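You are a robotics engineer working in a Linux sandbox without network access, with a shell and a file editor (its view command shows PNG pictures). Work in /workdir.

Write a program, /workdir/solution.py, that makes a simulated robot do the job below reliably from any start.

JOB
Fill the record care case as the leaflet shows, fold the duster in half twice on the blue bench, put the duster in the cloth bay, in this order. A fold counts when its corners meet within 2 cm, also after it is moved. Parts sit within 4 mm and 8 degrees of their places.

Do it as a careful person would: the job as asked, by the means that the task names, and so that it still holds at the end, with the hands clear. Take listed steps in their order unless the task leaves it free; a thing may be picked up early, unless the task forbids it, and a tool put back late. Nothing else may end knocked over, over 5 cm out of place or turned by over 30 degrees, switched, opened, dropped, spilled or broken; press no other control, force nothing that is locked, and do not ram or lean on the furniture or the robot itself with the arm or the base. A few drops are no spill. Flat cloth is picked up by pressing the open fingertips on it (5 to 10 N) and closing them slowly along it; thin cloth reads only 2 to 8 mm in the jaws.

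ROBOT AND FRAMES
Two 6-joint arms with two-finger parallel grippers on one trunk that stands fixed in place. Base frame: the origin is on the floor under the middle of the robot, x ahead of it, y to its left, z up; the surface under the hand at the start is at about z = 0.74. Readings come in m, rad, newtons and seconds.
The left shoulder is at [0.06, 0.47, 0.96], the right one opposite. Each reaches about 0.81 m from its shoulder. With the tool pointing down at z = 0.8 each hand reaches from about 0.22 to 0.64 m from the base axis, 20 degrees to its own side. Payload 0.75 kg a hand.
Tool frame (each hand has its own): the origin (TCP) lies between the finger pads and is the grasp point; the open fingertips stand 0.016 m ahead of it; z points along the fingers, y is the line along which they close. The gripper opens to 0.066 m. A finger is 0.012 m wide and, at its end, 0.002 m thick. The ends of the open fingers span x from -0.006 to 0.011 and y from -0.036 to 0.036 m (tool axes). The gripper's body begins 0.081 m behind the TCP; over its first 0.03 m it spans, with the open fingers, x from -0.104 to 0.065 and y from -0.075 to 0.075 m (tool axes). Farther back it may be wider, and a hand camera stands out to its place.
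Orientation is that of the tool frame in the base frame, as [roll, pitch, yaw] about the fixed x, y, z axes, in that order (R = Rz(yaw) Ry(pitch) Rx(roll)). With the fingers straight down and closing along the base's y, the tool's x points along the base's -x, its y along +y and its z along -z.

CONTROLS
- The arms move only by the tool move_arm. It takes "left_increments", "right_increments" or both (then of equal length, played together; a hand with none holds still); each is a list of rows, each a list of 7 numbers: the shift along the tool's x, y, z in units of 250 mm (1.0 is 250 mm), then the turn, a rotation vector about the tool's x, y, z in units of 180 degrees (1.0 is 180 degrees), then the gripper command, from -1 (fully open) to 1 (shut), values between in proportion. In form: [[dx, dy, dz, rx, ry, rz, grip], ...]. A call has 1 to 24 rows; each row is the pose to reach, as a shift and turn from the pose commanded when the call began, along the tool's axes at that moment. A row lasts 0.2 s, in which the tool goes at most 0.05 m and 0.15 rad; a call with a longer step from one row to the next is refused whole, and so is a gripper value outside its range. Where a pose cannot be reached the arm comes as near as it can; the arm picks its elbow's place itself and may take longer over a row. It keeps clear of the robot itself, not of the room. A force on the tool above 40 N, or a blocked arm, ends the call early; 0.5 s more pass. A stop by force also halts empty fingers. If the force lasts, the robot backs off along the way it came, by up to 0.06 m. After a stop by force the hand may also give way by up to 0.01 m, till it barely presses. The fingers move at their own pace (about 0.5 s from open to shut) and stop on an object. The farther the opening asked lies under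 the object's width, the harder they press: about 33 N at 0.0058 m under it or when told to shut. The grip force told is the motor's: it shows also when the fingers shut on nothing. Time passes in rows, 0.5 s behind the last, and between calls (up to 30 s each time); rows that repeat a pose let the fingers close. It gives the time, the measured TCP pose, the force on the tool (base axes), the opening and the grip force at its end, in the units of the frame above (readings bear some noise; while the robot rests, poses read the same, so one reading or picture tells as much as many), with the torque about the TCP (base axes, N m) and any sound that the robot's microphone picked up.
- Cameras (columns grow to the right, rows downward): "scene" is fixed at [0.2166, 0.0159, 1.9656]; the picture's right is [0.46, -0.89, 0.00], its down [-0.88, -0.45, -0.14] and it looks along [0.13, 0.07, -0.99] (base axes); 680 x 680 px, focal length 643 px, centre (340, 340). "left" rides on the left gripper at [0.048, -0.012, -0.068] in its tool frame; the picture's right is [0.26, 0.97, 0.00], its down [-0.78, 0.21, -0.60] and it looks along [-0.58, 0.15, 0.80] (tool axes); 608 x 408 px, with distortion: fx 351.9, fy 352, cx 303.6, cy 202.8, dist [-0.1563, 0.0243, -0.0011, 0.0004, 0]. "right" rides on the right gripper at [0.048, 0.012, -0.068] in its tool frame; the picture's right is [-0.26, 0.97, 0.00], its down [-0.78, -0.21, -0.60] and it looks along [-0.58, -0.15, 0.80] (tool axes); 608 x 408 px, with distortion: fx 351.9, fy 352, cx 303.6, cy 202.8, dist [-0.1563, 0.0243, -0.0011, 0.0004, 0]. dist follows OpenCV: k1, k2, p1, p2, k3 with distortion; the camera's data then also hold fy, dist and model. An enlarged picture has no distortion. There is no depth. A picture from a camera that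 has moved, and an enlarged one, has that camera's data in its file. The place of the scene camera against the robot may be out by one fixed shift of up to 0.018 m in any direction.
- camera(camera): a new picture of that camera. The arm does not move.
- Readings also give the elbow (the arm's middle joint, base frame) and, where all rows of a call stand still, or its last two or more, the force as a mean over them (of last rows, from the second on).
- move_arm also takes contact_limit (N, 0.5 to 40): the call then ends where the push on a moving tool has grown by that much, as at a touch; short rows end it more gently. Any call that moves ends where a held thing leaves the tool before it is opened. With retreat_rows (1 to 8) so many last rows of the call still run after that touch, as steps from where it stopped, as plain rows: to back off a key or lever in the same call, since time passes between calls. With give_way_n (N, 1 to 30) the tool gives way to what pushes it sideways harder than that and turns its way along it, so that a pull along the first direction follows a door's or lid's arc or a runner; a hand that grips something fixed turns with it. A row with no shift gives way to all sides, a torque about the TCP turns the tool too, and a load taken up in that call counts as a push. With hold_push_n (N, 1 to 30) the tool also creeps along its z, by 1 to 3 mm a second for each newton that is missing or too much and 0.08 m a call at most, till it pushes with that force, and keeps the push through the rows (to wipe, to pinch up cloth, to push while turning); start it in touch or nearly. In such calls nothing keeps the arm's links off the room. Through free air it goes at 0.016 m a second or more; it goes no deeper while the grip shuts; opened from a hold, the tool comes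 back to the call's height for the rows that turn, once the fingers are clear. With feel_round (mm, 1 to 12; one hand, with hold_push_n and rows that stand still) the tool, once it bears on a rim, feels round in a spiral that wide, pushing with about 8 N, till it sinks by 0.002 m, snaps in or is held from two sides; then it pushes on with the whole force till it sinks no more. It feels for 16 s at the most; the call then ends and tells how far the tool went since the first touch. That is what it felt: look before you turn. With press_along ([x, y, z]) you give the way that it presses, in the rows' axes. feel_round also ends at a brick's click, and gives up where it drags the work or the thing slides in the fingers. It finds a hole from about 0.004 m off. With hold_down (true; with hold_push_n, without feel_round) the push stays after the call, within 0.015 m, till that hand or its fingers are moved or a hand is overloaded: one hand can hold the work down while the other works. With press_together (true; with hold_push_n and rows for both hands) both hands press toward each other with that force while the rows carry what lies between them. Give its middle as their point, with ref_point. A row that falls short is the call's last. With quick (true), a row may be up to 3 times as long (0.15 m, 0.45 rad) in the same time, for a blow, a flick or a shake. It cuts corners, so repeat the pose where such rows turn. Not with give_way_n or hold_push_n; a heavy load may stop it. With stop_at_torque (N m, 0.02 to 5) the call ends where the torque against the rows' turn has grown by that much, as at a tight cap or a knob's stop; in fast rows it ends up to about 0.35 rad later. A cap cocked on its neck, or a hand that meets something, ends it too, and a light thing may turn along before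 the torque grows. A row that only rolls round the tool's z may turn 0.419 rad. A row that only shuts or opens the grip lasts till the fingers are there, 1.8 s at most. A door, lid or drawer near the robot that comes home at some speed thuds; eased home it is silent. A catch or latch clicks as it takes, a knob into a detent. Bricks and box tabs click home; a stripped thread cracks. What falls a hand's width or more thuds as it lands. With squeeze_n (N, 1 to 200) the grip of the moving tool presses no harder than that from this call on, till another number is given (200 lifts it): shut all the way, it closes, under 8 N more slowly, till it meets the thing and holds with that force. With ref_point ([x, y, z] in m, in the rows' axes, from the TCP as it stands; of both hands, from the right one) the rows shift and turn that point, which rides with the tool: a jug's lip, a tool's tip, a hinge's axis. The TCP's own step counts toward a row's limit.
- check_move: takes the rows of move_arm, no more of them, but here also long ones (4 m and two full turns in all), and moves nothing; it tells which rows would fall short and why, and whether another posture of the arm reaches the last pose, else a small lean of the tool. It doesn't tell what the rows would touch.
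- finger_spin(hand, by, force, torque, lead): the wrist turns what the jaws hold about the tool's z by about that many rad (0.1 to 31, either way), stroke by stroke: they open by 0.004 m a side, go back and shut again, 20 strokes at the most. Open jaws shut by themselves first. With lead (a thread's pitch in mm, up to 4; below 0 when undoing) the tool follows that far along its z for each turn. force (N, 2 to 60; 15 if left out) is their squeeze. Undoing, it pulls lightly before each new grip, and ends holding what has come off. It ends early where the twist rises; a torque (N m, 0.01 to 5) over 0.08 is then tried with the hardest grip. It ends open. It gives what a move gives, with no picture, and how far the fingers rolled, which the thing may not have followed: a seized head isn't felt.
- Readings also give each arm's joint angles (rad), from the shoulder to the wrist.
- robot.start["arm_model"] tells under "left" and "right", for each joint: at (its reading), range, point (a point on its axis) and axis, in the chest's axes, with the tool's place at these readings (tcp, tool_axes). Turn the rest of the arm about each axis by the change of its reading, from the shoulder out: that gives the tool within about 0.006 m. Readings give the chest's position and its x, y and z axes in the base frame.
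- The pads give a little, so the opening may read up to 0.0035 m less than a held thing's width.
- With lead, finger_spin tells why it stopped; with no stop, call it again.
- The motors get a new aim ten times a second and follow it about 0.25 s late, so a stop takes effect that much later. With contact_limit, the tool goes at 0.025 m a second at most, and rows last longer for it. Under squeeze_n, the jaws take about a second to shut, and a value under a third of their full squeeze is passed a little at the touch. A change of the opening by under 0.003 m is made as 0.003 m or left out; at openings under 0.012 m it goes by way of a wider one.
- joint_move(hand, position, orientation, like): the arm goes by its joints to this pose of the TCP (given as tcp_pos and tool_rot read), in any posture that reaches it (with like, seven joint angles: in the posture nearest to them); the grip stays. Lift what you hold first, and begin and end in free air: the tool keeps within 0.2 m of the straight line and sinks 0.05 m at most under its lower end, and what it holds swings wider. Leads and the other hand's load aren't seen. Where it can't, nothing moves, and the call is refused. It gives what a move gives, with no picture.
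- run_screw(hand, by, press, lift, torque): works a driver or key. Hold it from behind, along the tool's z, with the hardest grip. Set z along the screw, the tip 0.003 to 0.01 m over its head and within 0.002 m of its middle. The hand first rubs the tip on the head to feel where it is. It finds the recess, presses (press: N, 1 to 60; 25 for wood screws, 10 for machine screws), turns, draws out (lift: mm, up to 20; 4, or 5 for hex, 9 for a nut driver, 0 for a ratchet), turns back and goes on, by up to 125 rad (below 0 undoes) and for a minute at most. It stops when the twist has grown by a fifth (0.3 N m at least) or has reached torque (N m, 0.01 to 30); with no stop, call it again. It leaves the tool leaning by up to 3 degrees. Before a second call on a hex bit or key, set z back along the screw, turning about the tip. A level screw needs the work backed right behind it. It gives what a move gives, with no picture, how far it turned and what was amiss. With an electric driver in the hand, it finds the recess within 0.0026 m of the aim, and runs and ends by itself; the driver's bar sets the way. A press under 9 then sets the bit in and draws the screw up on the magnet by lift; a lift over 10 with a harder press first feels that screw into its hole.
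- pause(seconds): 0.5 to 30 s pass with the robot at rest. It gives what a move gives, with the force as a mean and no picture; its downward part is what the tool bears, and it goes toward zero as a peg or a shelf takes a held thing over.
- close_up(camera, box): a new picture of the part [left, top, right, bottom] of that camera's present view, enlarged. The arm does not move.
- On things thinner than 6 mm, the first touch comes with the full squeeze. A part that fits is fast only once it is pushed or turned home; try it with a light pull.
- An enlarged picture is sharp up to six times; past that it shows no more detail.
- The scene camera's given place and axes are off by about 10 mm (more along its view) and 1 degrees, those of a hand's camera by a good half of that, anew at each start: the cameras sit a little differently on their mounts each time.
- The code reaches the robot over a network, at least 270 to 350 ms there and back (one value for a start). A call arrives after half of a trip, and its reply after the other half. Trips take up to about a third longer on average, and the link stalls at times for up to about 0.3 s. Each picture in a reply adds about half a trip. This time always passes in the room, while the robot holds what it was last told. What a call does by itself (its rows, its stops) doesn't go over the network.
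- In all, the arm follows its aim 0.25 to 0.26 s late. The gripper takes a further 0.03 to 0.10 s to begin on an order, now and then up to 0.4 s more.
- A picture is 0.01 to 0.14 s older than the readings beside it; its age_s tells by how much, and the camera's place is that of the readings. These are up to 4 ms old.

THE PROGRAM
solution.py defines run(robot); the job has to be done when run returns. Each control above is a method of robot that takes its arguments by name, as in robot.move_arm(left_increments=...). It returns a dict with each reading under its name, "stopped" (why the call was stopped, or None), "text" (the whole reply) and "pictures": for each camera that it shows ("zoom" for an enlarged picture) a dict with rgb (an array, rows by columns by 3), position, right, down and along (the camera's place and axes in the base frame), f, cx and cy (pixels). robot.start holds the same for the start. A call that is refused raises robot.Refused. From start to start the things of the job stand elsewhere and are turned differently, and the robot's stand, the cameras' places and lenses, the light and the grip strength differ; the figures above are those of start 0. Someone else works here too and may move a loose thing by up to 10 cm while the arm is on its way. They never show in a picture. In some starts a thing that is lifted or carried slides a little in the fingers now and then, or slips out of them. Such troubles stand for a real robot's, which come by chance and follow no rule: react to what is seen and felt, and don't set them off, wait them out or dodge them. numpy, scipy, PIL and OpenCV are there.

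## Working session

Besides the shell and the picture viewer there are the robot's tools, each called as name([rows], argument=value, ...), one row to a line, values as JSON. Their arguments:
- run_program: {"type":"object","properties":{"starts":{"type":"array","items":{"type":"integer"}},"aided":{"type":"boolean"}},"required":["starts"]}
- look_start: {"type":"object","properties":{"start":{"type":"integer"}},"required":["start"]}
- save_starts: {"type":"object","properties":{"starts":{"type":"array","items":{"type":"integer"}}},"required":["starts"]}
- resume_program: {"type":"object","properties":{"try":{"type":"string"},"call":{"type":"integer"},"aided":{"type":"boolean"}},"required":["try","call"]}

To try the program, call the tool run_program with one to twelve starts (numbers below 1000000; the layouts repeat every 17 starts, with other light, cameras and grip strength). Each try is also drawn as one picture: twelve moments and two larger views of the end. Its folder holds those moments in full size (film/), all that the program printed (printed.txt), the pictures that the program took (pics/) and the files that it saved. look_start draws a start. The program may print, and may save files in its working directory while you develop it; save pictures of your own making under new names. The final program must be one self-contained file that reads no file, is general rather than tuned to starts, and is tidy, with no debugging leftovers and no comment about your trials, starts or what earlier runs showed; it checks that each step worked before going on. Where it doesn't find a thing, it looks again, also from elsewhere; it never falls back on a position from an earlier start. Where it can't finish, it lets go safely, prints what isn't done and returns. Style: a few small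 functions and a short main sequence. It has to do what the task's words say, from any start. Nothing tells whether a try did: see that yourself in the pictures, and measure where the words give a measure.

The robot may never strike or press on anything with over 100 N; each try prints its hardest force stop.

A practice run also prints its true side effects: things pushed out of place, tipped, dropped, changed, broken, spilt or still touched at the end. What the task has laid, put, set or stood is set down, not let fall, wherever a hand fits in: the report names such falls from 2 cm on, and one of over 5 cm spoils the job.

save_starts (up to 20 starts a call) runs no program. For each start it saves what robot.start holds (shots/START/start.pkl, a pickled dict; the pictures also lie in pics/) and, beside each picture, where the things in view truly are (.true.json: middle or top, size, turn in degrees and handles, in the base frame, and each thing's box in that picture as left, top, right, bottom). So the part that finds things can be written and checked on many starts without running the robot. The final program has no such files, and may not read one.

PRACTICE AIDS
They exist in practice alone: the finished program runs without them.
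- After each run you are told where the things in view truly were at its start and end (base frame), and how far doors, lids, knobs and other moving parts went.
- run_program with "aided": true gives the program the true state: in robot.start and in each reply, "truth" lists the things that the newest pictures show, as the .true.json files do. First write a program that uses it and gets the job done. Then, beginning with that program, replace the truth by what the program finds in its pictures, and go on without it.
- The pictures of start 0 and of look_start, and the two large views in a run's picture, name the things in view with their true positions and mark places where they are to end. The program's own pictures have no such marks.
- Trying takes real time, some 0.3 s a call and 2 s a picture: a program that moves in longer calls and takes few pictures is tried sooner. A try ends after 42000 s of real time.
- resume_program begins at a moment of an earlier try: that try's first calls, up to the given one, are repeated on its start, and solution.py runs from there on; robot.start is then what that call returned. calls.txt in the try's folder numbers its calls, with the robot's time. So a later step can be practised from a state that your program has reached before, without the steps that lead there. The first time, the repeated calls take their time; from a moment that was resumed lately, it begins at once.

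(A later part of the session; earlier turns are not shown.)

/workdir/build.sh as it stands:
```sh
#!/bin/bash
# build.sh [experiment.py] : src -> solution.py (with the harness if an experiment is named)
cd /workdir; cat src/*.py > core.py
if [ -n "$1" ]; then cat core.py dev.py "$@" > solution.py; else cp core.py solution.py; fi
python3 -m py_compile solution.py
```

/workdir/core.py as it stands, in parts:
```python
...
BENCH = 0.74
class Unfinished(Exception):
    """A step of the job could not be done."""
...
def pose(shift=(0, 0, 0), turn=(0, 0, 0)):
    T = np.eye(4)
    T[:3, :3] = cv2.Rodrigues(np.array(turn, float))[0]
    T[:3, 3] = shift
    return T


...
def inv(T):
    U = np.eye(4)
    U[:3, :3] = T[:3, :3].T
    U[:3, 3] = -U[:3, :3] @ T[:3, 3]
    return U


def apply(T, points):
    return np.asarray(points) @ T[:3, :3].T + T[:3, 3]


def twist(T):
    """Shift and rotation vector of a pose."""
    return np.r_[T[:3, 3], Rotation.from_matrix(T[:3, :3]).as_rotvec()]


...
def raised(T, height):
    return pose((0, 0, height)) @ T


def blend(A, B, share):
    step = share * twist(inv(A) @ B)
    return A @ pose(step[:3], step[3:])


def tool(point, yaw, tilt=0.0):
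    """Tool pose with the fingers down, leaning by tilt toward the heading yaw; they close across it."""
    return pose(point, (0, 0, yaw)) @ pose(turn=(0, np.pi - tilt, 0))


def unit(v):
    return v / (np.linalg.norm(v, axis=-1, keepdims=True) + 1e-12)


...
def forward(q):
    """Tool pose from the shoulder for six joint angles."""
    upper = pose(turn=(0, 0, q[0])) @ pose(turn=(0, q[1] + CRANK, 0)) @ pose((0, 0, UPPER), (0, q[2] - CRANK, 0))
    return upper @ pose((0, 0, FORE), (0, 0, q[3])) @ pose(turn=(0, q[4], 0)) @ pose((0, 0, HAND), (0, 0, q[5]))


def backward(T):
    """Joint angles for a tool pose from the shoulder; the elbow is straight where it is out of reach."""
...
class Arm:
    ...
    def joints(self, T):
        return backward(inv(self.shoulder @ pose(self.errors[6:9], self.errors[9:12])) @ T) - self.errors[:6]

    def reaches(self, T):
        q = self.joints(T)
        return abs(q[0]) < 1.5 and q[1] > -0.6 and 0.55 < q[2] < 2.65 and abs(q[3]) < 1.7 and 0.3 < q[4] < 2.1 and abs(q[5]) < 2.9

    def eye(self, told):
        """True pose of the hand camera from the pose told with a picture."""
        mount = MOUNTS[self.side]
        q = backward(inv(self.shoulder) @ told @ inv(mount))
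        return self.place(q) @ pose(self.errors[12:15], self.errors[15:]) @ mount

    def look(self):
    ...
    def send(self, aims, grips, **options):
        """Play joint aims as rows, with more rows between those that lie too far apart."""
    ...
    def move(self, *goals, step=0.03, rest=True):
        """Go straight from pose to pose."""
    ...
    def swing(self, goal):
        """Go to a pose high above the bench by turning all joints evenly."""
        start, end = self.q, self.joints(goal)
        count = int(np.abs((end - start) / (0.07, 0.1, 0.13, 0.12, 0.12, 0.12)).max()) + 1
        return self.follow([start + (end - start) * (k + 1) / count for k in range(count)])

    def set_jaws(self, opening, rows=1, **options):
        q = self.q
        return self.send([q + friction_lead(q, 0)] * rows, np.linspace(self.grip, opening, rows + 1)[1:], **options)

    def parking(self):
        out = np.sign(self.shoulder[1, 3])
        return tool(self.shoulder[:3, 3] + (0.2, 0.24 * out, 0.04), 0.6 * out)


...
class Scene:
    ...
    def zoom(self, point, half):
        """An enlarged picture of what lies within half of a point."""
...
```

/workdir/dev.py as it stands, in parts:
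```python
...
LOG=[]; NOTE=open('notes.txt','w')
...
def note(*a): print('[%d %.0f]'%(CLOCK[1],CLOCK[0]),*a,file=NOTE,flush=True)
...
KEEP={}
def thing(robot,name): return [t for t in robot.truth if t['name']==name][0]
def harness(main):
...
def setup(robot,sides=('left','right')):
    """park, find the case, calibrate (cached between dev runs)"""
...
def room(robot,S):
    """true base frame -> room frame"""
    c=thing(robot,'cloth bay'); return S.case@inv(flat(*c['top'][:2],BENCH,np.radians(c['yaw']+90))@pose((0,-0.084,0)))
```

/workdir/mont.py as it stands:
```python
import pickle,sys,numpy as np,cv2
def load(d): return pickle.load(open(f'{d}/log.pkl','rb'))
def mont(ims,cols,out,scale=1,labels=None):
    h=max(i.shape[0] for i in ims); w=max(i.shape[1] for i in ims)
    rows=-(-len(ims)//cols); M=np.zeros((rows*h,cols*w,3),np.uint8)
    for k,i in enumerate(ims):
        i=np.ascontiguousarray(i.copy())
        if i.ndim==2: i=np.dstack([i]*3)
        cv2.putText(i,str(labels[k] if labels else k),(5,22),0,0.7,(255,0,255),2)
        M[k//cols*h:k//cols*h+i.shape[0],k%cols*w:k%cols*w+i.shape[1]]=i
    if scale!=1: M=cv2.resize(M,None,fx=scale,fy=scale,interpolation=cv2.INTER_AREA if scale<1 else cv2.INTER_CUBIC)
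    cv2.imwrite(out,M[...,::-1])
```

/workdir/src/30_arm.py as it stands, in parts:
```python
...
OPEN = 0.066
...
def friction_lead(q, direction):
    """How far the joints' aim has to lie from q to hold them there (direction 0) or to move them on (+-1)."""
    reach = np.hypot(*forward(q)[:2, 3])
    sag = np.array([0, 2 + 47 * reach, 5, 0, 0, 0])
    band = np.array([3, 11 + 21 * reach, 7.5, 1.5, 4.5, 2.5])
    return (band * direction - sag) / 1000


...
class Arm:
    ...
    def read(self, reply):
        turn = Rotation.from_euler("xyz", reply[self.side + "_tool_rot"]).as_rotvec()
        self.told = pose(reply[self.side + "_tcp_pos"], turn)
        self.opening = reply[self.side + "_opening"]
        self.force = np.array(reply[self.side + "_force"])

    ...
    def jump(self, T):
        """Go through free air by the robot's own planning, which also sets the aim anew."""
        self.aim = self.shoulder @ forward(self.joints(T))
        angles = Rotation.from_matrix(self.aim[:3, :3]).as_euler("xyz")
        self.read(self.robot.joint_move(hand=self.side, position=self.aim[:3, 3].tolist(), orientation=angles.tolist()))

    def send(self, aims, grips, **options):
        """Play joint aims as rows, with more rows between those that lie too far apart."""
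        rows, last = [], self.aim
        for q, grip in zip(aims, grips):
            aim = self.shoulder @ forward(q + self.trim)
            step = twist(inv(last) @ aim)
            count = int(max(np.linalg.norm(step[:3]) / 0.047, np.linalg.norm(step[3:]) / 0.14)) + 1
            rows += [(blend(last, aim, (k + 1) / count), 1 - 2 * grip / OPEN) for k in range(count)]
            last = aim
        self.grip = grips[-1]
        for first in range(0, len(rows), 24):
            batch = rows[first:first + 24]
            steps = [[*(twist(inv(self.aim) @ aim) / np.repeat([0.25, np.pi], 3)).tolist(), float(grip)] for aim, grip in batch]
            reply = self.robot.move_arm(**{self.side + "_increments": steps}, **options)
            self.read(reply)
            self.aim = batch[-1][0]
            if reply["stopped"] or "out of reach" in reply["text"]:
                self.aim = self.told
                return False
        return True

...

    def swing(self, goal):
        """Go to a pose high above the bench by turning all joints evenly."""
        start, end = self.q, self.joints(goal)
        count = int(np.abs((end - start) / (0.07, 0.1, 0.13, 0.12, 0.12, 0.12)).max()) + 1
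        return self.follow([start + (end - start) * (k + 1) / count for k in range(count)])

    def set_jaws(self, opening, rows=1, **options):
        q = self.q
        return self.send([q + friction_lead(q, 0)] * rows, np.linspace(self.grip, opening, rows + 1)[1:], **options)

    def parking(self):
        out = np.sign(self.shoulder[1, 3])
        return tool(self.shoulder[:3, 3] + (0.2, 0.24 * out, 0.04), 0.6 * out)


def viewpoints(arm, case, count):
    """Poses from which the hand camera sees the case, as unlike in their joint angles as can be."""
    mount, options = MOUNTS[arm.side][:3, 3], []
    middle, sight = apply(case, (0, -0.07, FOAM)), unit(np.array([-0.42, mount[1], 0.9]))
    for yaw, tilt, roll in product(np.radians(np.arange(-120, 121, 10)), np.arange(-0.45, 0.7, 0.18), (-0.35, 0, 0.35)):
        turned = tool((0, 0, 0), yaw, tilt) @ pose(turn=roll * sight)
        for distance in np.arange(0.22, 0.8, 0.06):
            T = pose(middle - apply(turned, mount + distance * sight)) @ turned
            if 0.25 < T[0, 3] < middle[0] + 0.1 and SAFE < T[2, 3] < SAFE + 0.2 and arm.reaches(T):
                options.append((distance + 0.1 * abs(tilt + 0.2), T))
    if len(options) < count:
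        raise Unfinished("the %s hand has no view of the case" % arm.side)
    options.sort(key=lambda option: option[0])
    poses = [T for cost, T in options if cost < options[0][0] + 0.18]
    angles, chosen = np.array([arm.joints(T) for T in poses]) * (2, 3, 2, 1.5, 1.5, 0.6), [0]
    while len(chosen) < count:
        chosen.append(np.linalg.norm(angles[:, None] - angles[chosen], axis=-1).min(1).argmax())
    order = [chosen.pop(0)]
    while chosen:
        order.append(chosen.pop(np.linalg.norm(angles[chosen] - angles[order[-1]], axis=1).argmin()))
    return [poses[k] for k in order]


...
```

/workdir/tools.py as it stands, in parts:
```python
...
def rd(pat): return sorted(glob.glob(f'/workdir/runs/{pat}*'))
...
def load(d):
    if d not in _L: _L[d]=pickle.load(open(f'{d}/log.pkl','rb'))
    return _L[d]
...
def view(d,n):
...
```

View /workdir/v/a.png

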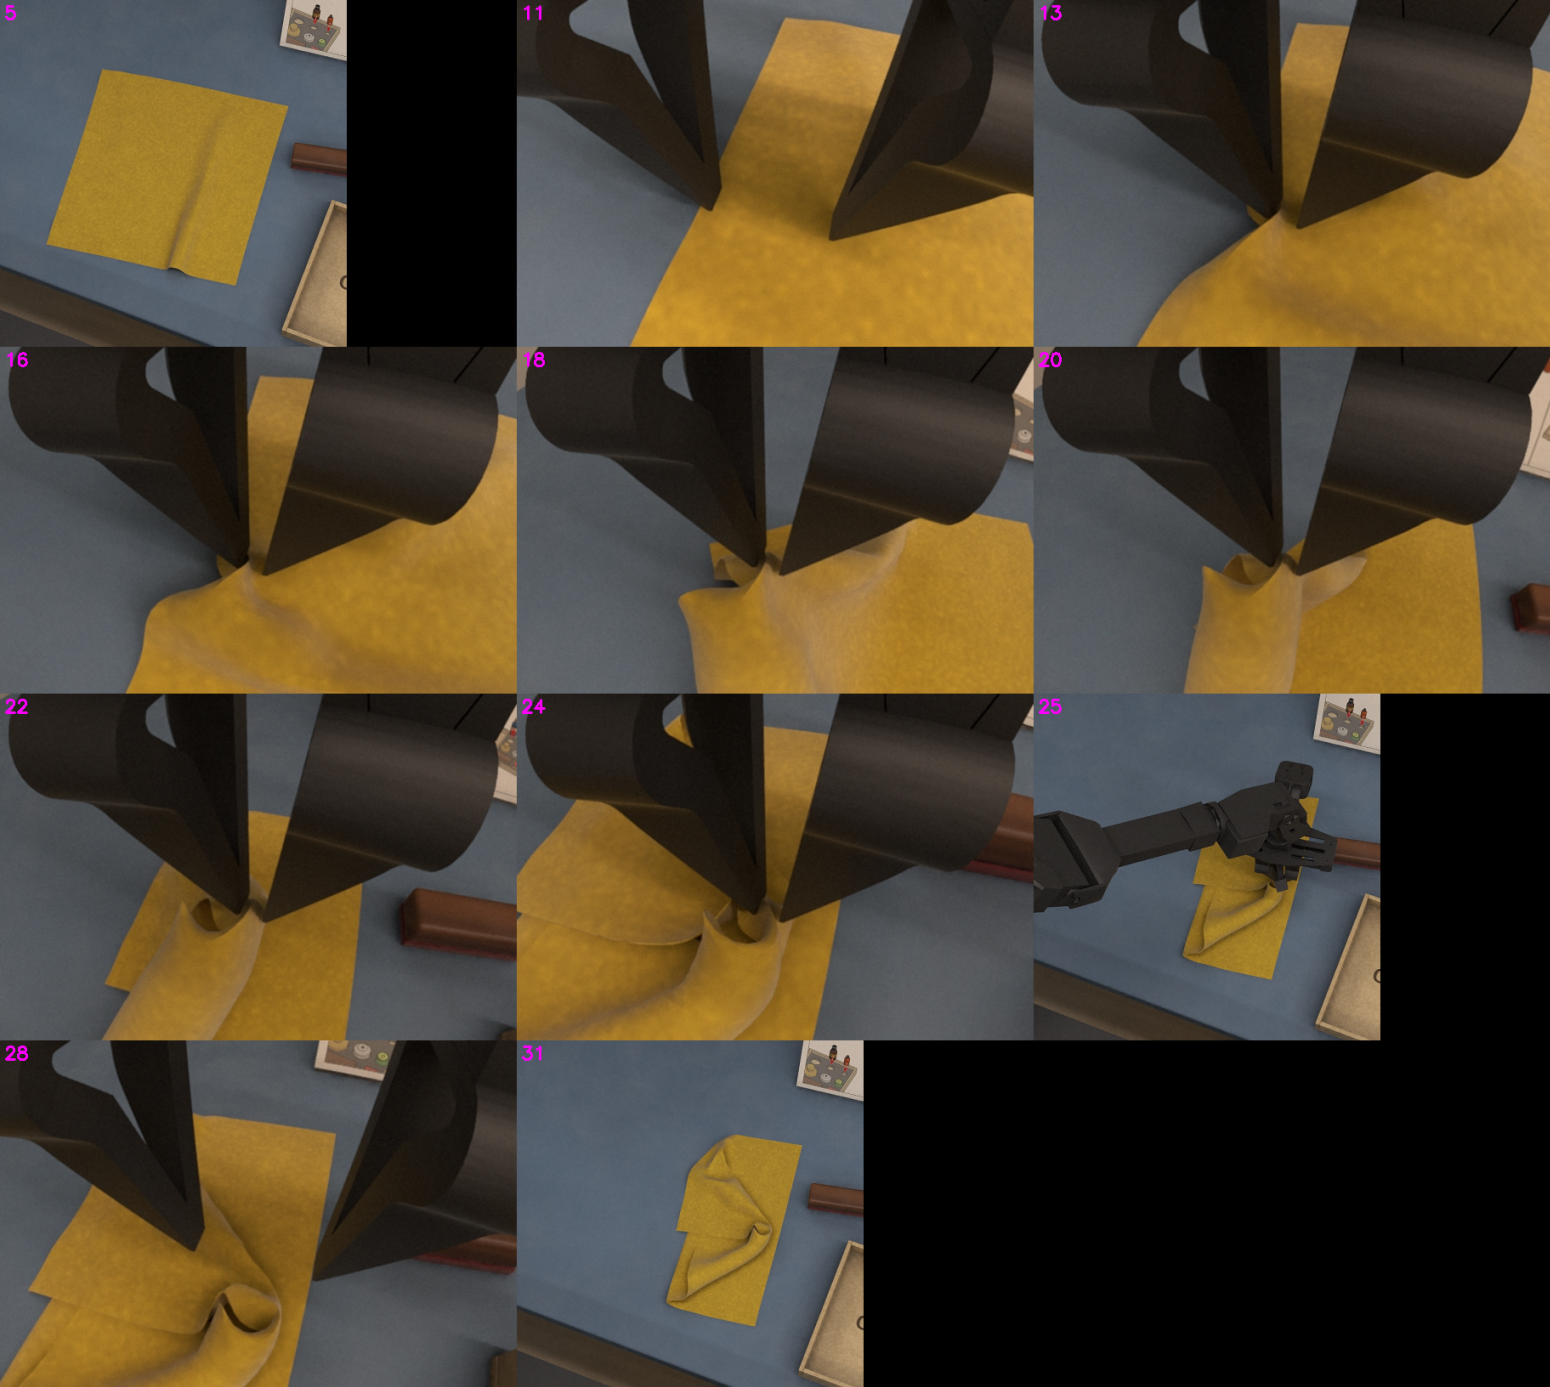

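```bash
cd /workdir
cat > cl.py <<'EOF'
KEEP['fr']=[]
def corners(robot,S):
    v=S.zoom(apply(S.case,(0.07,0.42,0)),0.24); t=thing(robot,'duster'); c=apply(room(robot,S),np.array(t['own_corners']))
    d=np.linalg.norm(c[:,None]-c,axis=-1)*1000
    note('corners',(c*1000).round().astype(int).tolist(),'AB AC AD BC BD CD',d[np.triu_indices(4,1)].round(),'top',t['top_z'],t['lies_open']); return c
def state(a,s='',quiet=False):
    r=[l for l in LOG if 'left_force' in l['r']][-1]['r']; KEEP['fr'].append((backward(inv(a.shoulder)@a.aim),a.q,r[a.side+'_force'],r[a.side+'_moment']))
    if not quiet: note(s,'T',(a.T[:3,3]*1000).round(1),'F',a.force,'open',a.opening)
def hold(a,grips):
    q=backward(inv(a.shoulder)@a.aim)-a.trim; a.send([q]*len(grips),grips)
def tips(p,z,yaw,tilt=0):
    T=tool((0,0,0),yaw,tilt); T[:3,3]=np.r_[p[:2],BENCH+z]-apply(T,(0.0025,0,0.016)); return T
def pick_yaw(a,p,yaw,tilt=0):
    rad=np.arctan2(*(p[:2]-a.shoulder[:2,3])[::-1]); return rad+(yaw-rad+np.pi/2)%np.pi-np.pi/2
def lean(a,T):
    """lean T about its fingertips till it is within reach"""
    tip=apply(T,(0.0025,0,0.016)); rad=unit(np.r_[tip[:2]-a.shoulder[:2,3],0]); s=np.sign(-T[:3,0]@rad)
    for t in np.arange(0,0.9,0.05):
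        U=T@pose((0.0025,0,0.016))@pose(turn=(0,-s*t,0))@pose((-0.0025,0,-0.016)); U[2,3]+=0.0085*np.sin(t)
        if a.reaches(U) and a.reaches(raised(U,0.04)): return U
    raise Unfinished('reach')
def high(a,T,h=0.12):
    U=raised(T,h); rad=unit(np.r_[T[:2,3]-a.shoulder[:2,3],0])
    while a.joints(U)[2]<0.56: U=pose(-0.005*rad)@U
    return U
def pinch(a,p,yaw,opening=0.03,depth=0.007,look=False,n=8):
    T=lean(a,tips(p,0,pick_yaw(a,p,yaw)))
    a.grip=opening; a.swing(high(a,T)); a.move(raised(T,0.03),raised(T,0.012)); a.move(raised(T,-depth),step=0.004,rest=False); hold(a,[opening]*2); state(a,'pressed'); note('off',(a.T-T)[:3,3]*1000)
    if look: a.look()
    hold(a,list(np.linspace(opening,0,n))+[0]); state(a,'shut',1)
    a.move(raised(T,0.015),step=0.005); state(a,'lifted')
    if look: a.look()
    return T
def arc(a,T,goal,height,low=0.008,n=16,via=None):
    G1=lean(a,pose(np.r_[goal[:2]-apply(T,(0.0025,0,0.016))[:2],0])@T); ps=[]
    for k in range(2,n+1):
        s=k/n; u=(1-np.cos(np.pi*s))/2; G=blend(T,G1,u); G[2,3]+=height*np.sin(np.pi*s)+low*s
        if via is not None: G[:2,3]+=np.sin(np.pi*u)*via
        ps.append(high(a,G,0))
    a.move(*ps,step=0.015); state(a,'arc'); return ps[-1]
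def release(a,T,opening=0.03,wipe=None,look=True):
    a.set_jaws(opening,4)
    if wipe is not None: T=pose(wipe)@T; a.move(T,step=0.006)
    a.move(raised(T,0.04),step=0.01)
    if look: a.look()
    a.move(high(a,T))
def ang(u): return np.arctan2(u[1],u[0])
EOF
cat > e8.py <<'EOF'
def main(robot):
    S,L,R=setup(robot,('left',))
    cs=corners(robot,S); O=cs.mean(0)
    for k,(perp,inside,op,wipe) in zip((0,1,3,2),((0,0.007,0.03,0),(0,0.007,0.03,1),(0,-0.003,0.036,1),(1,0.02,0.03,0))):
        c=cs[k]; u=unit((O-c)*(1,1,0)); p=c+u*(inside+(0 if perp else op/2))
        T=pinch(L,p,ang(u)+(0 if perp else np.pi/2),op,look=True); g=c+u*0.16
        G=arc(L,T,g,0.06); L.look(); release(L,G,op if not wipe else 0.016,u*0.04 if wipe else None)
        c2=apply(room(robot,S),np.array(thing(robot,'duster')['own_corners']))[k]; note('RESULT',k,'along',(c2-g)@u*1000,'across',np.cross(u,c2-g)[2]*1000,'z',c2[2])
    L.swing(L.parking()); corners(robot,S)
run=harness(main)
EOF
./build.sh cl.py e8.py
cat > show.py <<'EOF'
import sys
from tools import *
d=rd(sys.argv[1])[0]; D=load(d); ims=[];lab=[]
vs=D['views'][int(sys.argv[2]):] if ',' not in sys.argv[2] else [v for v in D['views'] if v['n'] in eval(sys.argv[2])]
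for v in vs:
    V=view(d,v['n']); im=V.rgb
    im=cv2.resize(im,(408,408),interpolation=cv2.INTER_AREA) if im.shape[0]>500 else im[::-1,::-1][:,100:508]
    ims.append(im);lab.append(v['n'])
mont(ims,int(sys.argv[3]) if len(sys.argv)>3 else 4,'v/a.png',labels=lab,scale=float(sys.argv[4]) if len(sys.argv)>4 else 0.8)
EOF
```

```text
(no output)
```

run_program(starts=[9], aided=true)

```text
start 9: the program ran to its end; ended at 142 s after 66 calls; force stops 0; side effects: none; picture: runs/013_start9/film.png
truly, at the start (base frame, m): wash bottle middle [0.633, -0.164, 0.788], turned -69.0 degrees; stylus fluid bottle middle [0.695, -0.207, 0.771], turned -76.0 degrees; stylus brush middle [0.576, -0.209, 0.761], turned -60.0 degrees; record weight middle [0.642, -0.058, 0.762], turned -104.0 degrees; single adapter middle [0.543, -0.126, 0.754], turned -114.0 degrees; bubble level middle [0.549, -0.278, 0.753], turned -62.0 degrees; record brush middle [0.564, 0.064, 0.755], turned -78.0 degrees; spare stylus pod middle [0.644, -0.343, 0.756], turned -113.0 degrees; duster middle [0.47, 0.271, 0.742], its own corners [[0.301, 0.39, 0.741], [0.341, 0.115, 0.741], [0.637, 0.146, 0.741], [0.594, 0.438, 0.741]], 98% lying open; blue bench top [0.625, 0.1, 0.74], turned -90.0 degrees; cloth bay top [0.4, -0.071, 0.746], turned -90.0 degrees
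truly, at the end (base frame, m): wash bottle middle [0.633, -0.164, 0.788], turned -69.0 degrees; stylus fluid bottle middle [0.695, -0.207, 0.771], turned -76.0 degrees; stylus brush middle [0.576, -0.209, 0.761], turned -60.0 degrees; record weight middle [0.642, -0.058, 0.762], turned -104.0 degrees; single adapter middle [0.543, -0.126, 0.754], turned -114.0 degrees; bubble level middle [0.549, -0.278, 0.753], turned -62.0 degrees; record brush middle [0.564, 0.064, 0.755], turned -78.0 degrees; spare stylus pod middle [0.644, -0.343, 0.756], turned -113.0 degrees; duster middle [0.465, 0.285, 0.744], its own corners [[0.309, 0.387, 0.741], [0.484, 0.283, 0.748], [0.488, 0.304, 0.751], [0.474, 0.304, 0.751]], 57% lying open; blue bench top [0.625, 0.1, 0.74], turned -90.0 degrees; cloth bay top [0.4, -0.071, 0.746], turned -90.0 degrees
```

```bash
cd /workdir && tail -n +4 runs/013_start9/notes.txt | cut -c1-200; python3 show.py 013 3
```

```text
[9 18] pressed T [303.7 403.4 755.5] F [-9.2  1.  29.6] open 0.0308
[9 18] off [ 2.4641 -0.8098 -0.499 ]
[12 28] REPLY move_arm stopped in row 4 (left hand): the held thing left the tool; the commanded pose is now the measured one ['stopped in row 4 (left hand): the held thing left the tool; the commande
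[12 28] lifted T [302.2 404.1 769.3] F [-2.  -1.   0.6] open 0.0
[14 33] arc T [419.7 324.6 769.1] F [ 3.5 -1.2 -1.8] open 0.0
[19 40] RESULT 0 along -153.70057497283472 across 3.2120467534494797 z 0.742
[24 53] pressed T [344.6 153.7 755.9] F [-6.1  6.2  7.6] open 0.0297
[24 53] off [ 4.8318 -2.0132 -0.1414]
[27 63] lifted T [342.8 154.8 775.5] F [-0.3  1.1 -1.5] open 0.0021
[29 68] arc T [428.6 263.3 769.3] F [ 0.9 -0.9 -1.7] open 0.0021
[35 78] RESULT 1 along 10.104654338708624 across -5.13873258307019 z 0.765
[39 87] pressed T [571.7 449.8 756.2] F [ 3.  -1.   8.5] open 0.0357
[39 87] off [ 4.3389 -1.9459  0.24  ]
[42 93] lifted T [568.5 451.1 775.2] F [ 3.6 -0.5 -2.7] open 0.001
[44 98] arc T [483.  334.6 768.6] F [ 3.7 -2.3 -1.3] open 0.001
[50 108] RESULT 3 along 19.311127593843374 across -19.609169315991505 z 0.751
[54 117] pressed T [604.4 186.5 757.6] F [-0.8  0.4  5.5] open 0.0297
[54 117] off [ 1.9523  0.0919 -0.6603]
[57 124] lifted T [604.8 186.1 779.4] F [13.9 -8.7 -1.3] open 0.0018
[59 129] arc T [491.6 268.4 772.4] F [ 3.3 -2.2 -2. ] open 0.0018
[64 136] RESULT 2 along 53.95595859899311 across -37.25382906746706 z 0.751
[66 142] corners [[290, 412, 741], [466, 309, 748], [469, 330, 751], [455, 330, 751]] AB AC AD BC BD CD [204. 198. 185.  22.  23.  14.] top 0.775 0.57
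[66 142] cpu 1.8512978029999998
```

View /workdir/v/a.png

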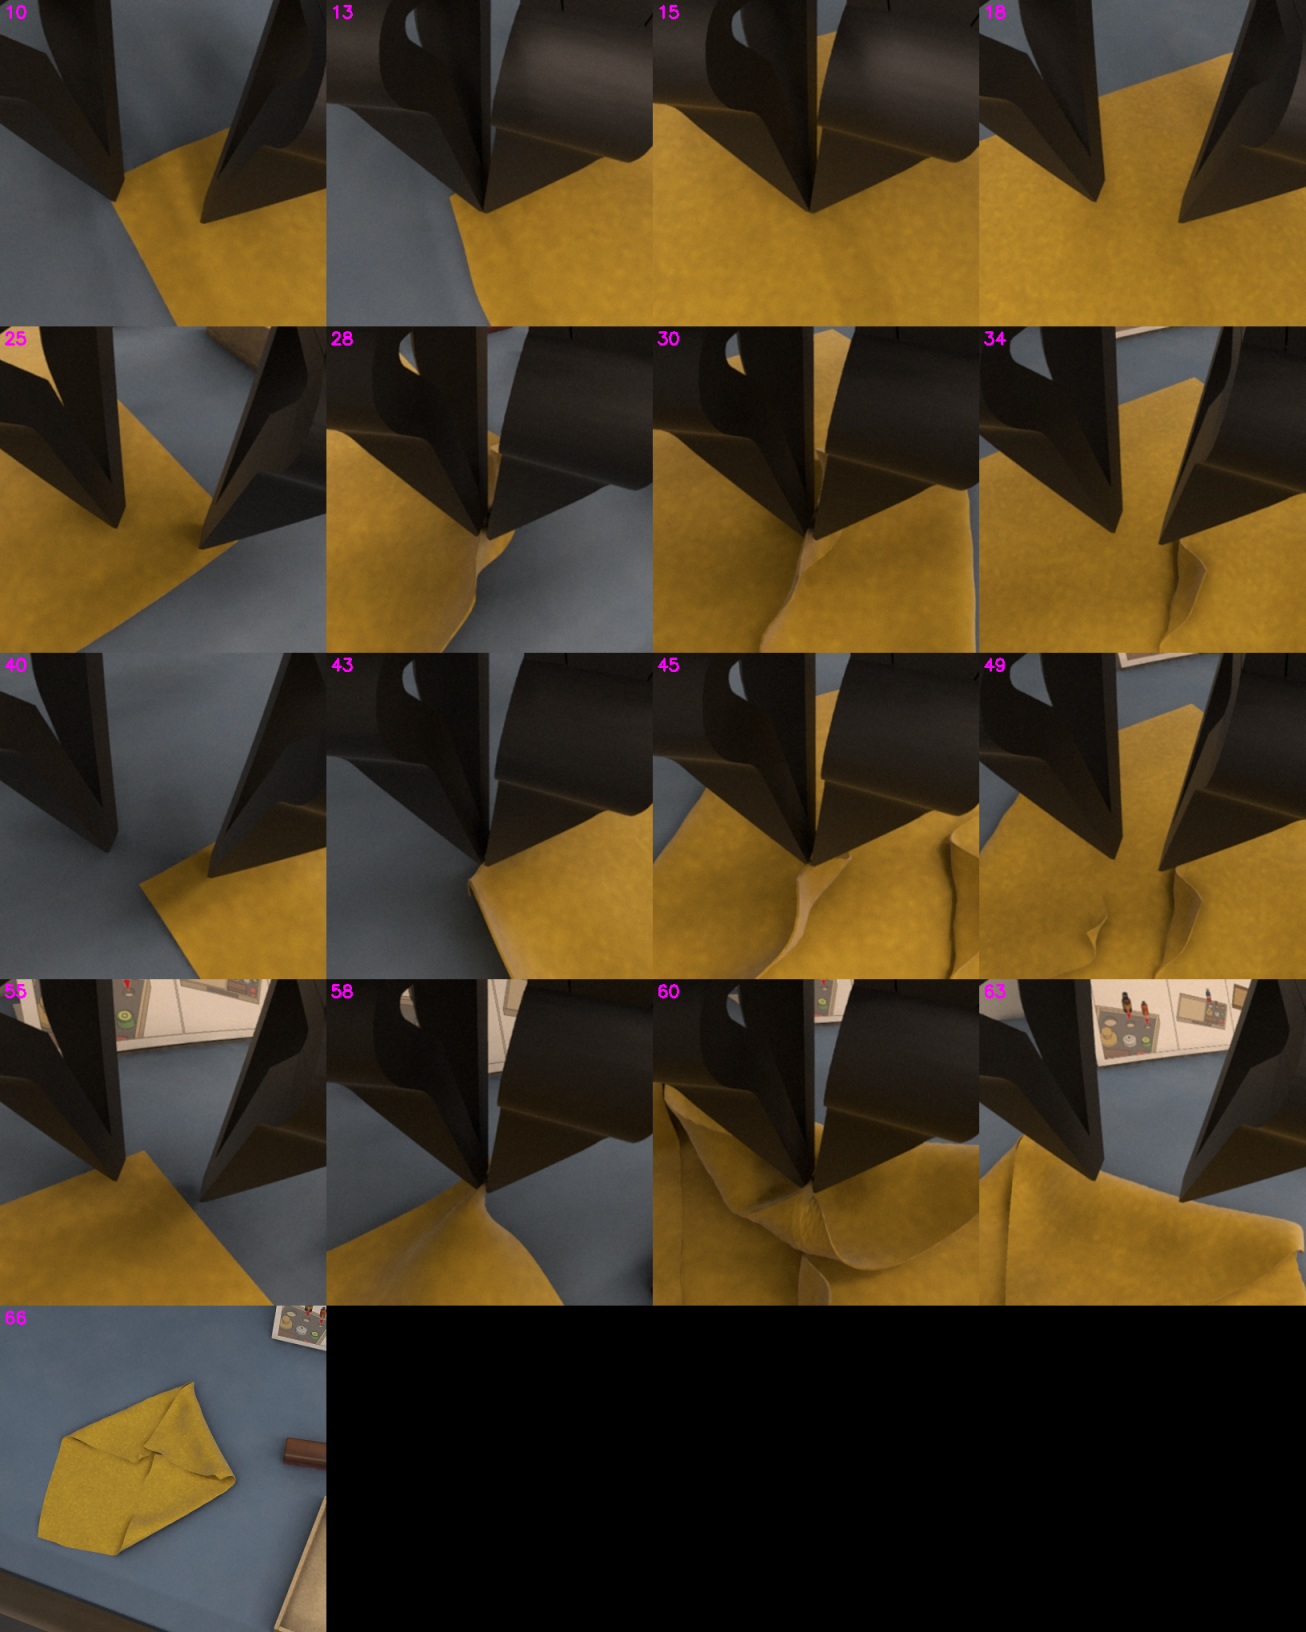

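```bash
cd /workdir && python3 - <<'EOF'
from tools import *
fr=load('runs/013_start9')['keep']['fr']; X=[];Y=[]
for qa,q,F,M in fr:
    T=forward(q); J=np.array([np.r_[(forward(q+d)[:3,3]-T[:3,3]),twist(forward(q+d)@inv(T))[3:]] for d in 1e-6*np.eye(6)]).T/1e-6
    X.append(qa-q);Y.append(-J.T@np.r_[F,M])
X=np.array(X);Y=np.array(Y)
for j in range(6):
    p=np.polyfit(X[:,j],Y[:,j],1); print(j,p,np.std(Y[:,j]-np.polyval(p,X[:,j])).round(2))
print(np.c_[X*1000,Y].round(1))
EOF
```

```text
0 [62.915  0.237] 0.19
1 [136.8361   2.419 ] 1.82
2 [227.1446   1.2034] 1.75
3 [1.7647 0.0534] 0.09
4 [218.4107   0.9253] 1.08
5 [ 1.6543 -0.0047] 0.04
[[  2.9  26.  -10.8  -7.  -15.2   6.1   0.5   5.6  -1.2   0.2  -2.4   0.1]
 [ -6.   24.7  -7.4   9.6  -5.4 -17.1  -0.    6.2   0.   -0.1  -1.4  -0.1]
 [  0.    0.    0.    0.    0.    0.    0.5  -0.1  -0.6   0.1  -0.3  -0. ]
 [ -2.4 -13.8   5.   -0.1  -3.7  -2.6  -0.2  -0.1   1.1  -0.    0.7   0. ]
 [ -2.8   9.4  -5.3 -11.   -6.2   7.1   0.3   1.4  -2.1   0.1  -1.9  -0. ]
 [ -2.2   4.7   3.2  -9.6  -4.9  10.7   0.    2.2  -0.3  -0.   -0.8  -0. ]
 [ -0.7 -14.8  -2.3  -9.5  -0.    8.7  -0.3  -0.9  -0.8  -0.1  -0.3   0. ]
 [ -1.8 -12.8  -2.1  -2.8  -2.    2.7   0.2  -0.6   0.   -0.    0.1  -0.1]
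 [  2.1   6.8   2.8   7.   -2.1   2.    0.4   4.7   2.9   0.1   0.3  -0. ]
 [  3.7   6.5   3.3   7.   -2.4   1.6   0.4   4.3   2.7   0.2   0.3   0. ]
 [ -0.2 -19.1  -4.5   3.3  -2.   -1.9   0.1  -0.9   0.4   0.1   0.6   0. ]
 [ -0.2 -15.7  -1.8   0.4  -2.   -0.3   0.4  -0.    1.1   0.1   0.6   0. ]
 [ -1.7   1.2   5.2  -2.6  -9.1  -0.3   0.    3.    1.3  -0.1  -0.2  -0. ]
 [ -1.4   2.5   0.6  -4.4   1.5   0.3   0.1   7.7   6.4   0.1   2.9   0. ]
 [ -0.9 -26.1   2.1  -1.5  -4.2  -2.7   0.5   1.8   3.5   0.1   2.8   0. ]
 [ -0.3 -13.6  -4.1   0.3  -2.8   3.2   0.3  -0.2   1.1   0.    0.7  -0. ]]
```

```bash
cd /workdir && python3 - <<'EOF'
s=open('src/30_arm.py').read()
a=s.index('    def send('); b=s.index('    def swing(')
new='''    def leads(self, path, rest):
        """Joint aims that lead each joint along a path against its friction; at rest the lead is taken off."""
        aims = [q + friction_lead(q, np.clip((q - before) / 0.0012, -1, 1)) for before, q in zip([self.q] + path, path)]
        return aims + [aims[-1]] * 2 + [path[-1] + friction_lead(path[-1], 0)] if rest else aims

    def follow(self, path, rest=True):
        return play({self: self.leads(path, rest)})

    def move(self, *goals, step=0.03, rest=True):
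        """Go straight from pose to pose."""
        path, last = [], self.T
        for goal in goals:
            gap = twist(inv(last) @ goal)
            count = int(max(np.linalg.norm(gap[:3]) / step, np.linalg.norm(gap[3:]) / 0.11)) + 1
            path += [self.joints(blend(last, goal, (k + 1) / count)) for k in range(count)]
            last = goal
        return self.follow(path, rest)

'''
s=s[:a]+new+s[b:]
a=s.index('    def set_jaws('); b=s.index('    def parking(')
s=s[:a]+'''    def stay(self, grips, **options):
        """Keep the aim while the jaws go through these openings."""
        self.grip = grips[-1]
        rows = [[0.0] * 6 + [float(1 - 2 * grip / OPEN)] for grip in grips]
        self.read(self.robot.move_arm(**{self.side + "_increments": rows}, **options))

'''+s[b:]
a=s.index('def viewpoints')
s=s[:a]+'''def play(aims, **options):
    """Play each arm's list of joint aims as rows, all in step; tells whether all rows were run."""
    rows = {arm: [arm.aim] for arm in aims}
    for angles in zip(*aims.values()):
        legs = {arm: (rows[arm][-1], arm.shoulder @ forward(q + arm.trim)) for arm, q in zip(aims, angles)}
        steps = np.array([twist(inv(start) @ end) for start, end in legs.values()]).reshape(-1, 2, 3)
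        count = int((np.linalg.norm(steps, axis=-1) / (0.047, 0.14)).max()) + 1
        for arm, leg in legs.items():
            rows[arm] += [blend(*leg, (k + 1) / count) for k in range(count)]
    for first in range(1, len(rows[arm]), 24):
        batch = {arm: poses[first:first + 24] for arm, poses in rows.items()}
        reply = arm.robot.move_arm(**{arm.side + "_increments": [arm.row(T) for T in batch[arm]] for arm in batch}, **options)
        short = bool(reply["stopped"]) or "out of reach" in reply["text"]
        for arm in batch:
            arm.read(reply)
            arm.aim = arm.told if short else batch[arm][-1]
        if short:
            return False
    return True


'''+s[a:]
s=s.replace('''    def leads(''','''    def row(self, aim):
        return [*(twist(inv(self.aim) @ aim) / np.repeat([0.25, np.pi], 3)).tolist(), float(1 - 2 * self.grip / OPEN)]

    def leads(''')
open('src/30_arm.py','w').write(s)
EOF
cat > cl.py <<'EOF'
def truth_corners(robot,S): return apply(room(robot,S),np.array(thing(robot,'duster')['own_corners']))
def corners(robot,S,half=0.27,at=(0.07,0.34,0)):
    v=S.zoom(apply(S.case,at),half); t=thing(robot,'duster'); c=truth_corners(robot,S)
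    d=np.linalg.norm(c[:,None]-c,axis=-1)*1000
    note('corners',(c*1000).round().astype(int).tolist(),'AB AC AD BC BD CD',d[np.triu_indices(4,1)].round(),'top',t['top_z'],t['lies_open']); return c
TIP=np.array([0.0025,0,0.016])
def tip(a): return apply(a.T,TIP)
def state(a,s=''): note(a.side[0],s,'tip',(tip(a)*1000).round(1),'F',a.force,'open',a.opening)
def ang(u): return np.arctan2(u[1],u[0])
def reaching(a,p,yaw):
    for t in np.arange(0,1.0,0.01):
        T=tool((0,0,0),yaw,t); T[:3,3]=p-apply(T,TIP)+(0,0,0.0085*np.sin(t))
        if a.joints(T)[2]>0.6: return T
    raise Unfinished('reach %s %s'%(a.side,p))
def up(p,z): return np.r_[p[:2],BENCH+z]
def pinch(a,p,yaw,opening=0.036,push=6,look=False,n=8,z=0.006,shut=0.0):
    T=reaching(a,up(p,z),yaw)
    a.grip=opening; a.swing(reaching(a,up(p,0.12),yaw)); a.move(reaching(a,up(p,0.03),yaw),raised(T,0.008),rest=False); a.move(T,step=0.004)
    a.stay([opening]*4,hold_push_n=push); note(a.side[0],'off',(a.T-T)[:3,3]*1000,a.force)
    if look: a.look()
    a.stay(list(np.linspace(opening,shut,n))+[shut],hold_push_n=push)
    u=a.T[2,:3]*0.04; a.read(a.robot.move_arm(**{a.side+'_increments':[[*(u*k).tolist(),0,0,0,1-2*shut/OPEN] for k in (1,2,3)]}))
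    a.jump(raised(T,0.015)); state(a,'lifted')
    if look: a.look()
def carry(plan,step=0.015):
    """plan: {arm:[(x,y,z,yaw),...]}"""
    keys={a:np.vstack([np.r_[tip(a),k[0][3]]]+list(k)) for a,k in plan.items()}
    for a,k in keys.items(): k[0,3]=k[0,3]+(ang(np.cross(a.T[:3,1],(0,0,1)))-k[0,3]+np.pi)%(2*np.pi)-np.pi
    legs=np.max([np.linalg.norm(np.diff(k,axis=0)*(1,1,1,0.15),axis=1) for k in keys.values()],axis=0); s=np.r_[0,np.cumsum(legs)]
    t=np.linspace(0,s[-1],int(s[-1]/step)+2)[1:]
    paths={a:[a.joints(reaching(a,w[:3],w[3])) for w in np.array([np.interp(t,s,c) for c in k.T]).T] for a,k in keys.items()}
    ok=play({a:a.leads(p,True) for a,p in paths.items()})
    for a in plan: note(a.side[0],'carry',ok,'err',((tip(a)-keys[a][-1,:3])*1000).round(1),'open',a.opening,'q',np.degrees(a.q).round())
def key(p,z,yaw): return np.r_[p[:2],BENCH+z,yaw]
def park(*arms):
    carry({a:[key(tip(a),0.14,ang(np.cross(a.T[:3,1],(0,0,1))))] for a in arms},0.03) if 0 else None
    for a in arms:
        y=ang(np.cross(a.T[:3,1],(0,0,1))); p=tip(a); r=unit(np.r_[p[:2]-a.shoulder[:2,3],0])
        a.move(reaching(a,up(p,0.05),y),reaching(a,up(p-0.03*r,0.17),y)); a.swing(a.parking())
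EOF
cat > e9.py <<'EOF'
def main(robot):
    S,L,R=setup(robot)
    A,B,C,D=corners(robot,S); u=unit(C-B+D-A); v=np.cross((0,0,1),u); yl,yr=ang(-v),ang(v)-0.25
    pinch(R,B+0.013*u+0.011*v,yr,look=True); pinch(L,A+0.013*u-0.011*v,yl,look=True)
    W=0.272; y0=S.case[1,3]+0.185+0.05; x0=S.case[0,3]-0.10
    def both(x,z,y=y0,w=W): return np.array([x,y+w,BENCH+z,-np.pi/2]),np.array([x,y,BENCH+z,1.3])
    def go(*ks): carry({L:[k[0] for k in ks],R:[k[1] for k in ks]})
    go(both(x0+0.05,0.15,y0-0.01),both(x0-0.005,0.19)); corners(robot,S)
    go(both(x0,0.13)); A,B,C,D=corners(robot,S); L.look(); R.look()
    u=np.array([1.,0,0]); v=np.array([0,1.,0]); pl,pr=D-0.015*u-0.011*v,C-0.015*u+0.011*v
    carry({L:[key(pl-0.05*u,0.04,-np.pi/2),key(pl,0.008,-np.pi/2)],R:[key(pr-0.05*u,0.04,1.3),key(pr,0.008,1.3)]}); corners(robot,S); L.look(); R.look()
    for a in (L,R): a.stay([0.006,0.012,0.016,0.016])
    carry({L:[key(pl+0.035*u,0.008,-np.pi/2),key(pl+0.04*u,0.04,-np.pi/2)],R:[key(pr+0.035*u,0.008,1.2),key(pr+0.03*u,0.04,1.2)]},0.006); L.look(); R.look()
    park(L,R); corners(robot,S)
run=harness(main)
EOF
./build.sh cl.py e9.py
```

```text
(no output)
```

run_program(starts=[9], aided=true)

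```text
start 9: the program ran to its end; ended at 57 s after 30 calls; force stops 0; side effects: none; picture: runs/014_start9/film.png
truly, at the start (base frame, m): wash bottle middle [0.633, -0.164, 0.788], turned -69.0 degrees; stylus fluid bottle middle [0.695, -0.207, 0.771], turned -76.0 degrees; stylus brush middle [0.576, -0.209, 0.761], turned -60.0 degrees; record weight middle [0.642, -0.058, 0.762], turned -104.0 degrees; single adapter middle [0.543, -0.126, 0.754], turned -114.0 degrees; bubble level middle [0.549, -0.278, 0.753], turned -62.0 degrees; record brush middle [0.564, 0.064, 0.755], turned -78.0 degrees; spare stylus pod middle [0.644, -0.343, 0.756], turned -113.0 degrees; duster middle [0.47, 0.271, 0.742], its own corners [[0.301, 0.39, 0.741], [0.341, 0.115, 0.741], [0.637, 0.146, 0.741], [0.594, 0.438, 0.741]], 98% lying open; blue bench top [0.625, 0.1, 0.74], turned -90.0 degrees; cloth bay top [0.4, -0.071, 0.746], turned -90.0 degrees
truly, at the end (base frame, m): wash bottle middle [0.633, -0.164, 0.788], turned -69.0 degrees; stylus fluid bottle middle [0.695, -0.207, 0.771], turned -76.0 degrees; stylus brush middle [0.576, -0.209, 0.761], turned -60.0 degrees; record weight middle [0.642, -0.058, 0.762], turned -104.0 degrees; single adapter middle [0.543, -0.126, 0.754], turned -114.0 degrees; bubble level middle [0.549, -0.278, 0.753], turned -62.0 degrees; record brush middle [0.564, 0.064, 0.755], turned -78.0 degrees; spare stylus pod middle [0.644, -0.343, 0.756], turned -113.0 degrees; duster middle [0.47, 0.27, 0.741], its own corners [[0.304, 0.39, 0.742], [0.341, 0.11, 0.741], [0.637, 0.143, 0.741], [0.594, 0.438, 0.741]], 99% lying open; blue bench top [0.625, 0.1, 0.74], turned -90.0 degrees; cloth bay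 top [0.4, -0.071, 0.746], turned -90.0 degrees; record care case middle [0.4, -0.155, 0.755], turned -90.0 degrees
04,-np.pi/2),key(pl,0.008,-np.pi/2)],R:[key(pr-0.05*u,0.04,1.3),key(pr,0.008,1.3)]}); corners(robot,S); L.look(); R.look()
    ~~~~~^^^^^^^^^^^^^^^^^^^^^^^^^^^^^^^^^^^^^^^^^^^^^^^^^^^^^^^^^^^^^^^^^^^^^^^^^^^^^^^^^^^^^^^^^^^^^^^^^^^^^^^^^
  File "solution.py", line 591, in carry
    paths={a:[a.joints(reaching(a,w[:3],w[3])) for w in np.array([np.interp(t,s,c) for c in k.T]).T] for a,k in keys.items()}
                       ~~~~~~~~^^^^^^^^^^^^^^
  File "solution.py", line 574, in reaching
    raise Unfinished('reach %s %s'%(a.side,p))
<run_path>.Unfinished: reach right [0.501  0.1667 0.7981]
```

```bash
cd /workdir && tail -n +5 runs/014_start9/notes.txt | cut -c1-220; python3 show.py 014 3
```

```text
[10 20] r off [2.8134 6.4588 2.9302] [-11.8 -21.4   3.5]
[12 23] REPLY move_arm None ['right hand out of reach, approached as far as the arm can: row 3 (row 3: joint 2 at its end (1 is at the shoulder); short by 0.0 m and 0.0 rad)']
[14 25] r lifted tip [331.9 149.1 745.8] F [10.7 20.5  1.6] open 0.0
[19 36] l off [ 3.1115 -0.5842 -3.8897] [-1.4  0.9  5. ]
[22 46] REPLY move_arm stopped in row 3 (left hand): the held thing left the tool; the commanded pose is now the measured one ['stopped in row 3 (left hand): the held thing left the tool; the commanded pose is now the me
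[23 47] l lifted tip [293.8 406.2 758.3] F [0.2 0.  0.6] open 0.0
[25 52] l carry True err [-0.5  0.4  1.3] open 0.0 q [-28. -14. 127.   2.  65.  64.]
[25 52] r carry True err [-1.9 -0.8  1.6] open 0.0 q [65. 48. 37.  3. 86. -8.]
[26 52] corners [[285, 415, 742], [324, 135, 741], [620, 171, 741], [574, 465, 741]] AB AC AD BC BD CD [282. 415. 294. 298. 414. 298.] top 0.752 0.99
[27 55] l carry True err [-1.   1.7  0. ] open 0.0 q [-28.  -6. 133.   2.  52.  64.]
[27 55] r carry True err [-1.1  1.   1.2] open 0.0 q [65. 55. 35.  2. 84. -8.]
[28 55] corners [[285, 415, 742], [324, 135, 741], [620, 171, 741], [574, 465, 741]] AB AC AD BC BD CD [282. 415. 294. 298. 414. 298.] top 0.752 0.99
[30 55] Traceback (most recent call last):
  File "solution.py", line 534, in run
    try: main(spy)
         ~~~~^^^^^
  File "solution.py", line 610, in main
    carry({L:[key(pl-0.05*u,0.04,-np.pi/2),key(pl,0.008,-np.pi/2)],R:[key(pr-0.05*u,0.04,1.3),key(pr,0.008,1.3)]}); corners(robot,S); L.look(); R.look()
    ~~~~~^^^^^^^^^^^^^^^^^^^^^^^^^^^^^^^^^^^^^^^^^^^^^^^^^^^^^^^^^^^^^^^^^^^^^^^^^^^^^^^^^^^^^^^^^^^^^^^^^^^^^^^^^
  File "solution.py", line 591, in carry
    paths={a:[a.joints(reaching(a,w[:3],w[3])) for w in np.array([np.interp(t,s,c) for c in k.T]).T] for a,k in keys.items()}
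                       ~~~~~~~~^^^^^^^^^^^^^^
  File "solution.py", line 574, in reaching
    raise Unfinished('reach %s %s'%(a.side,p))
<run_path>.Unfinished: reach right [0.501  0.1667 0.7981]

[30 55] cpu 1.480904414
```

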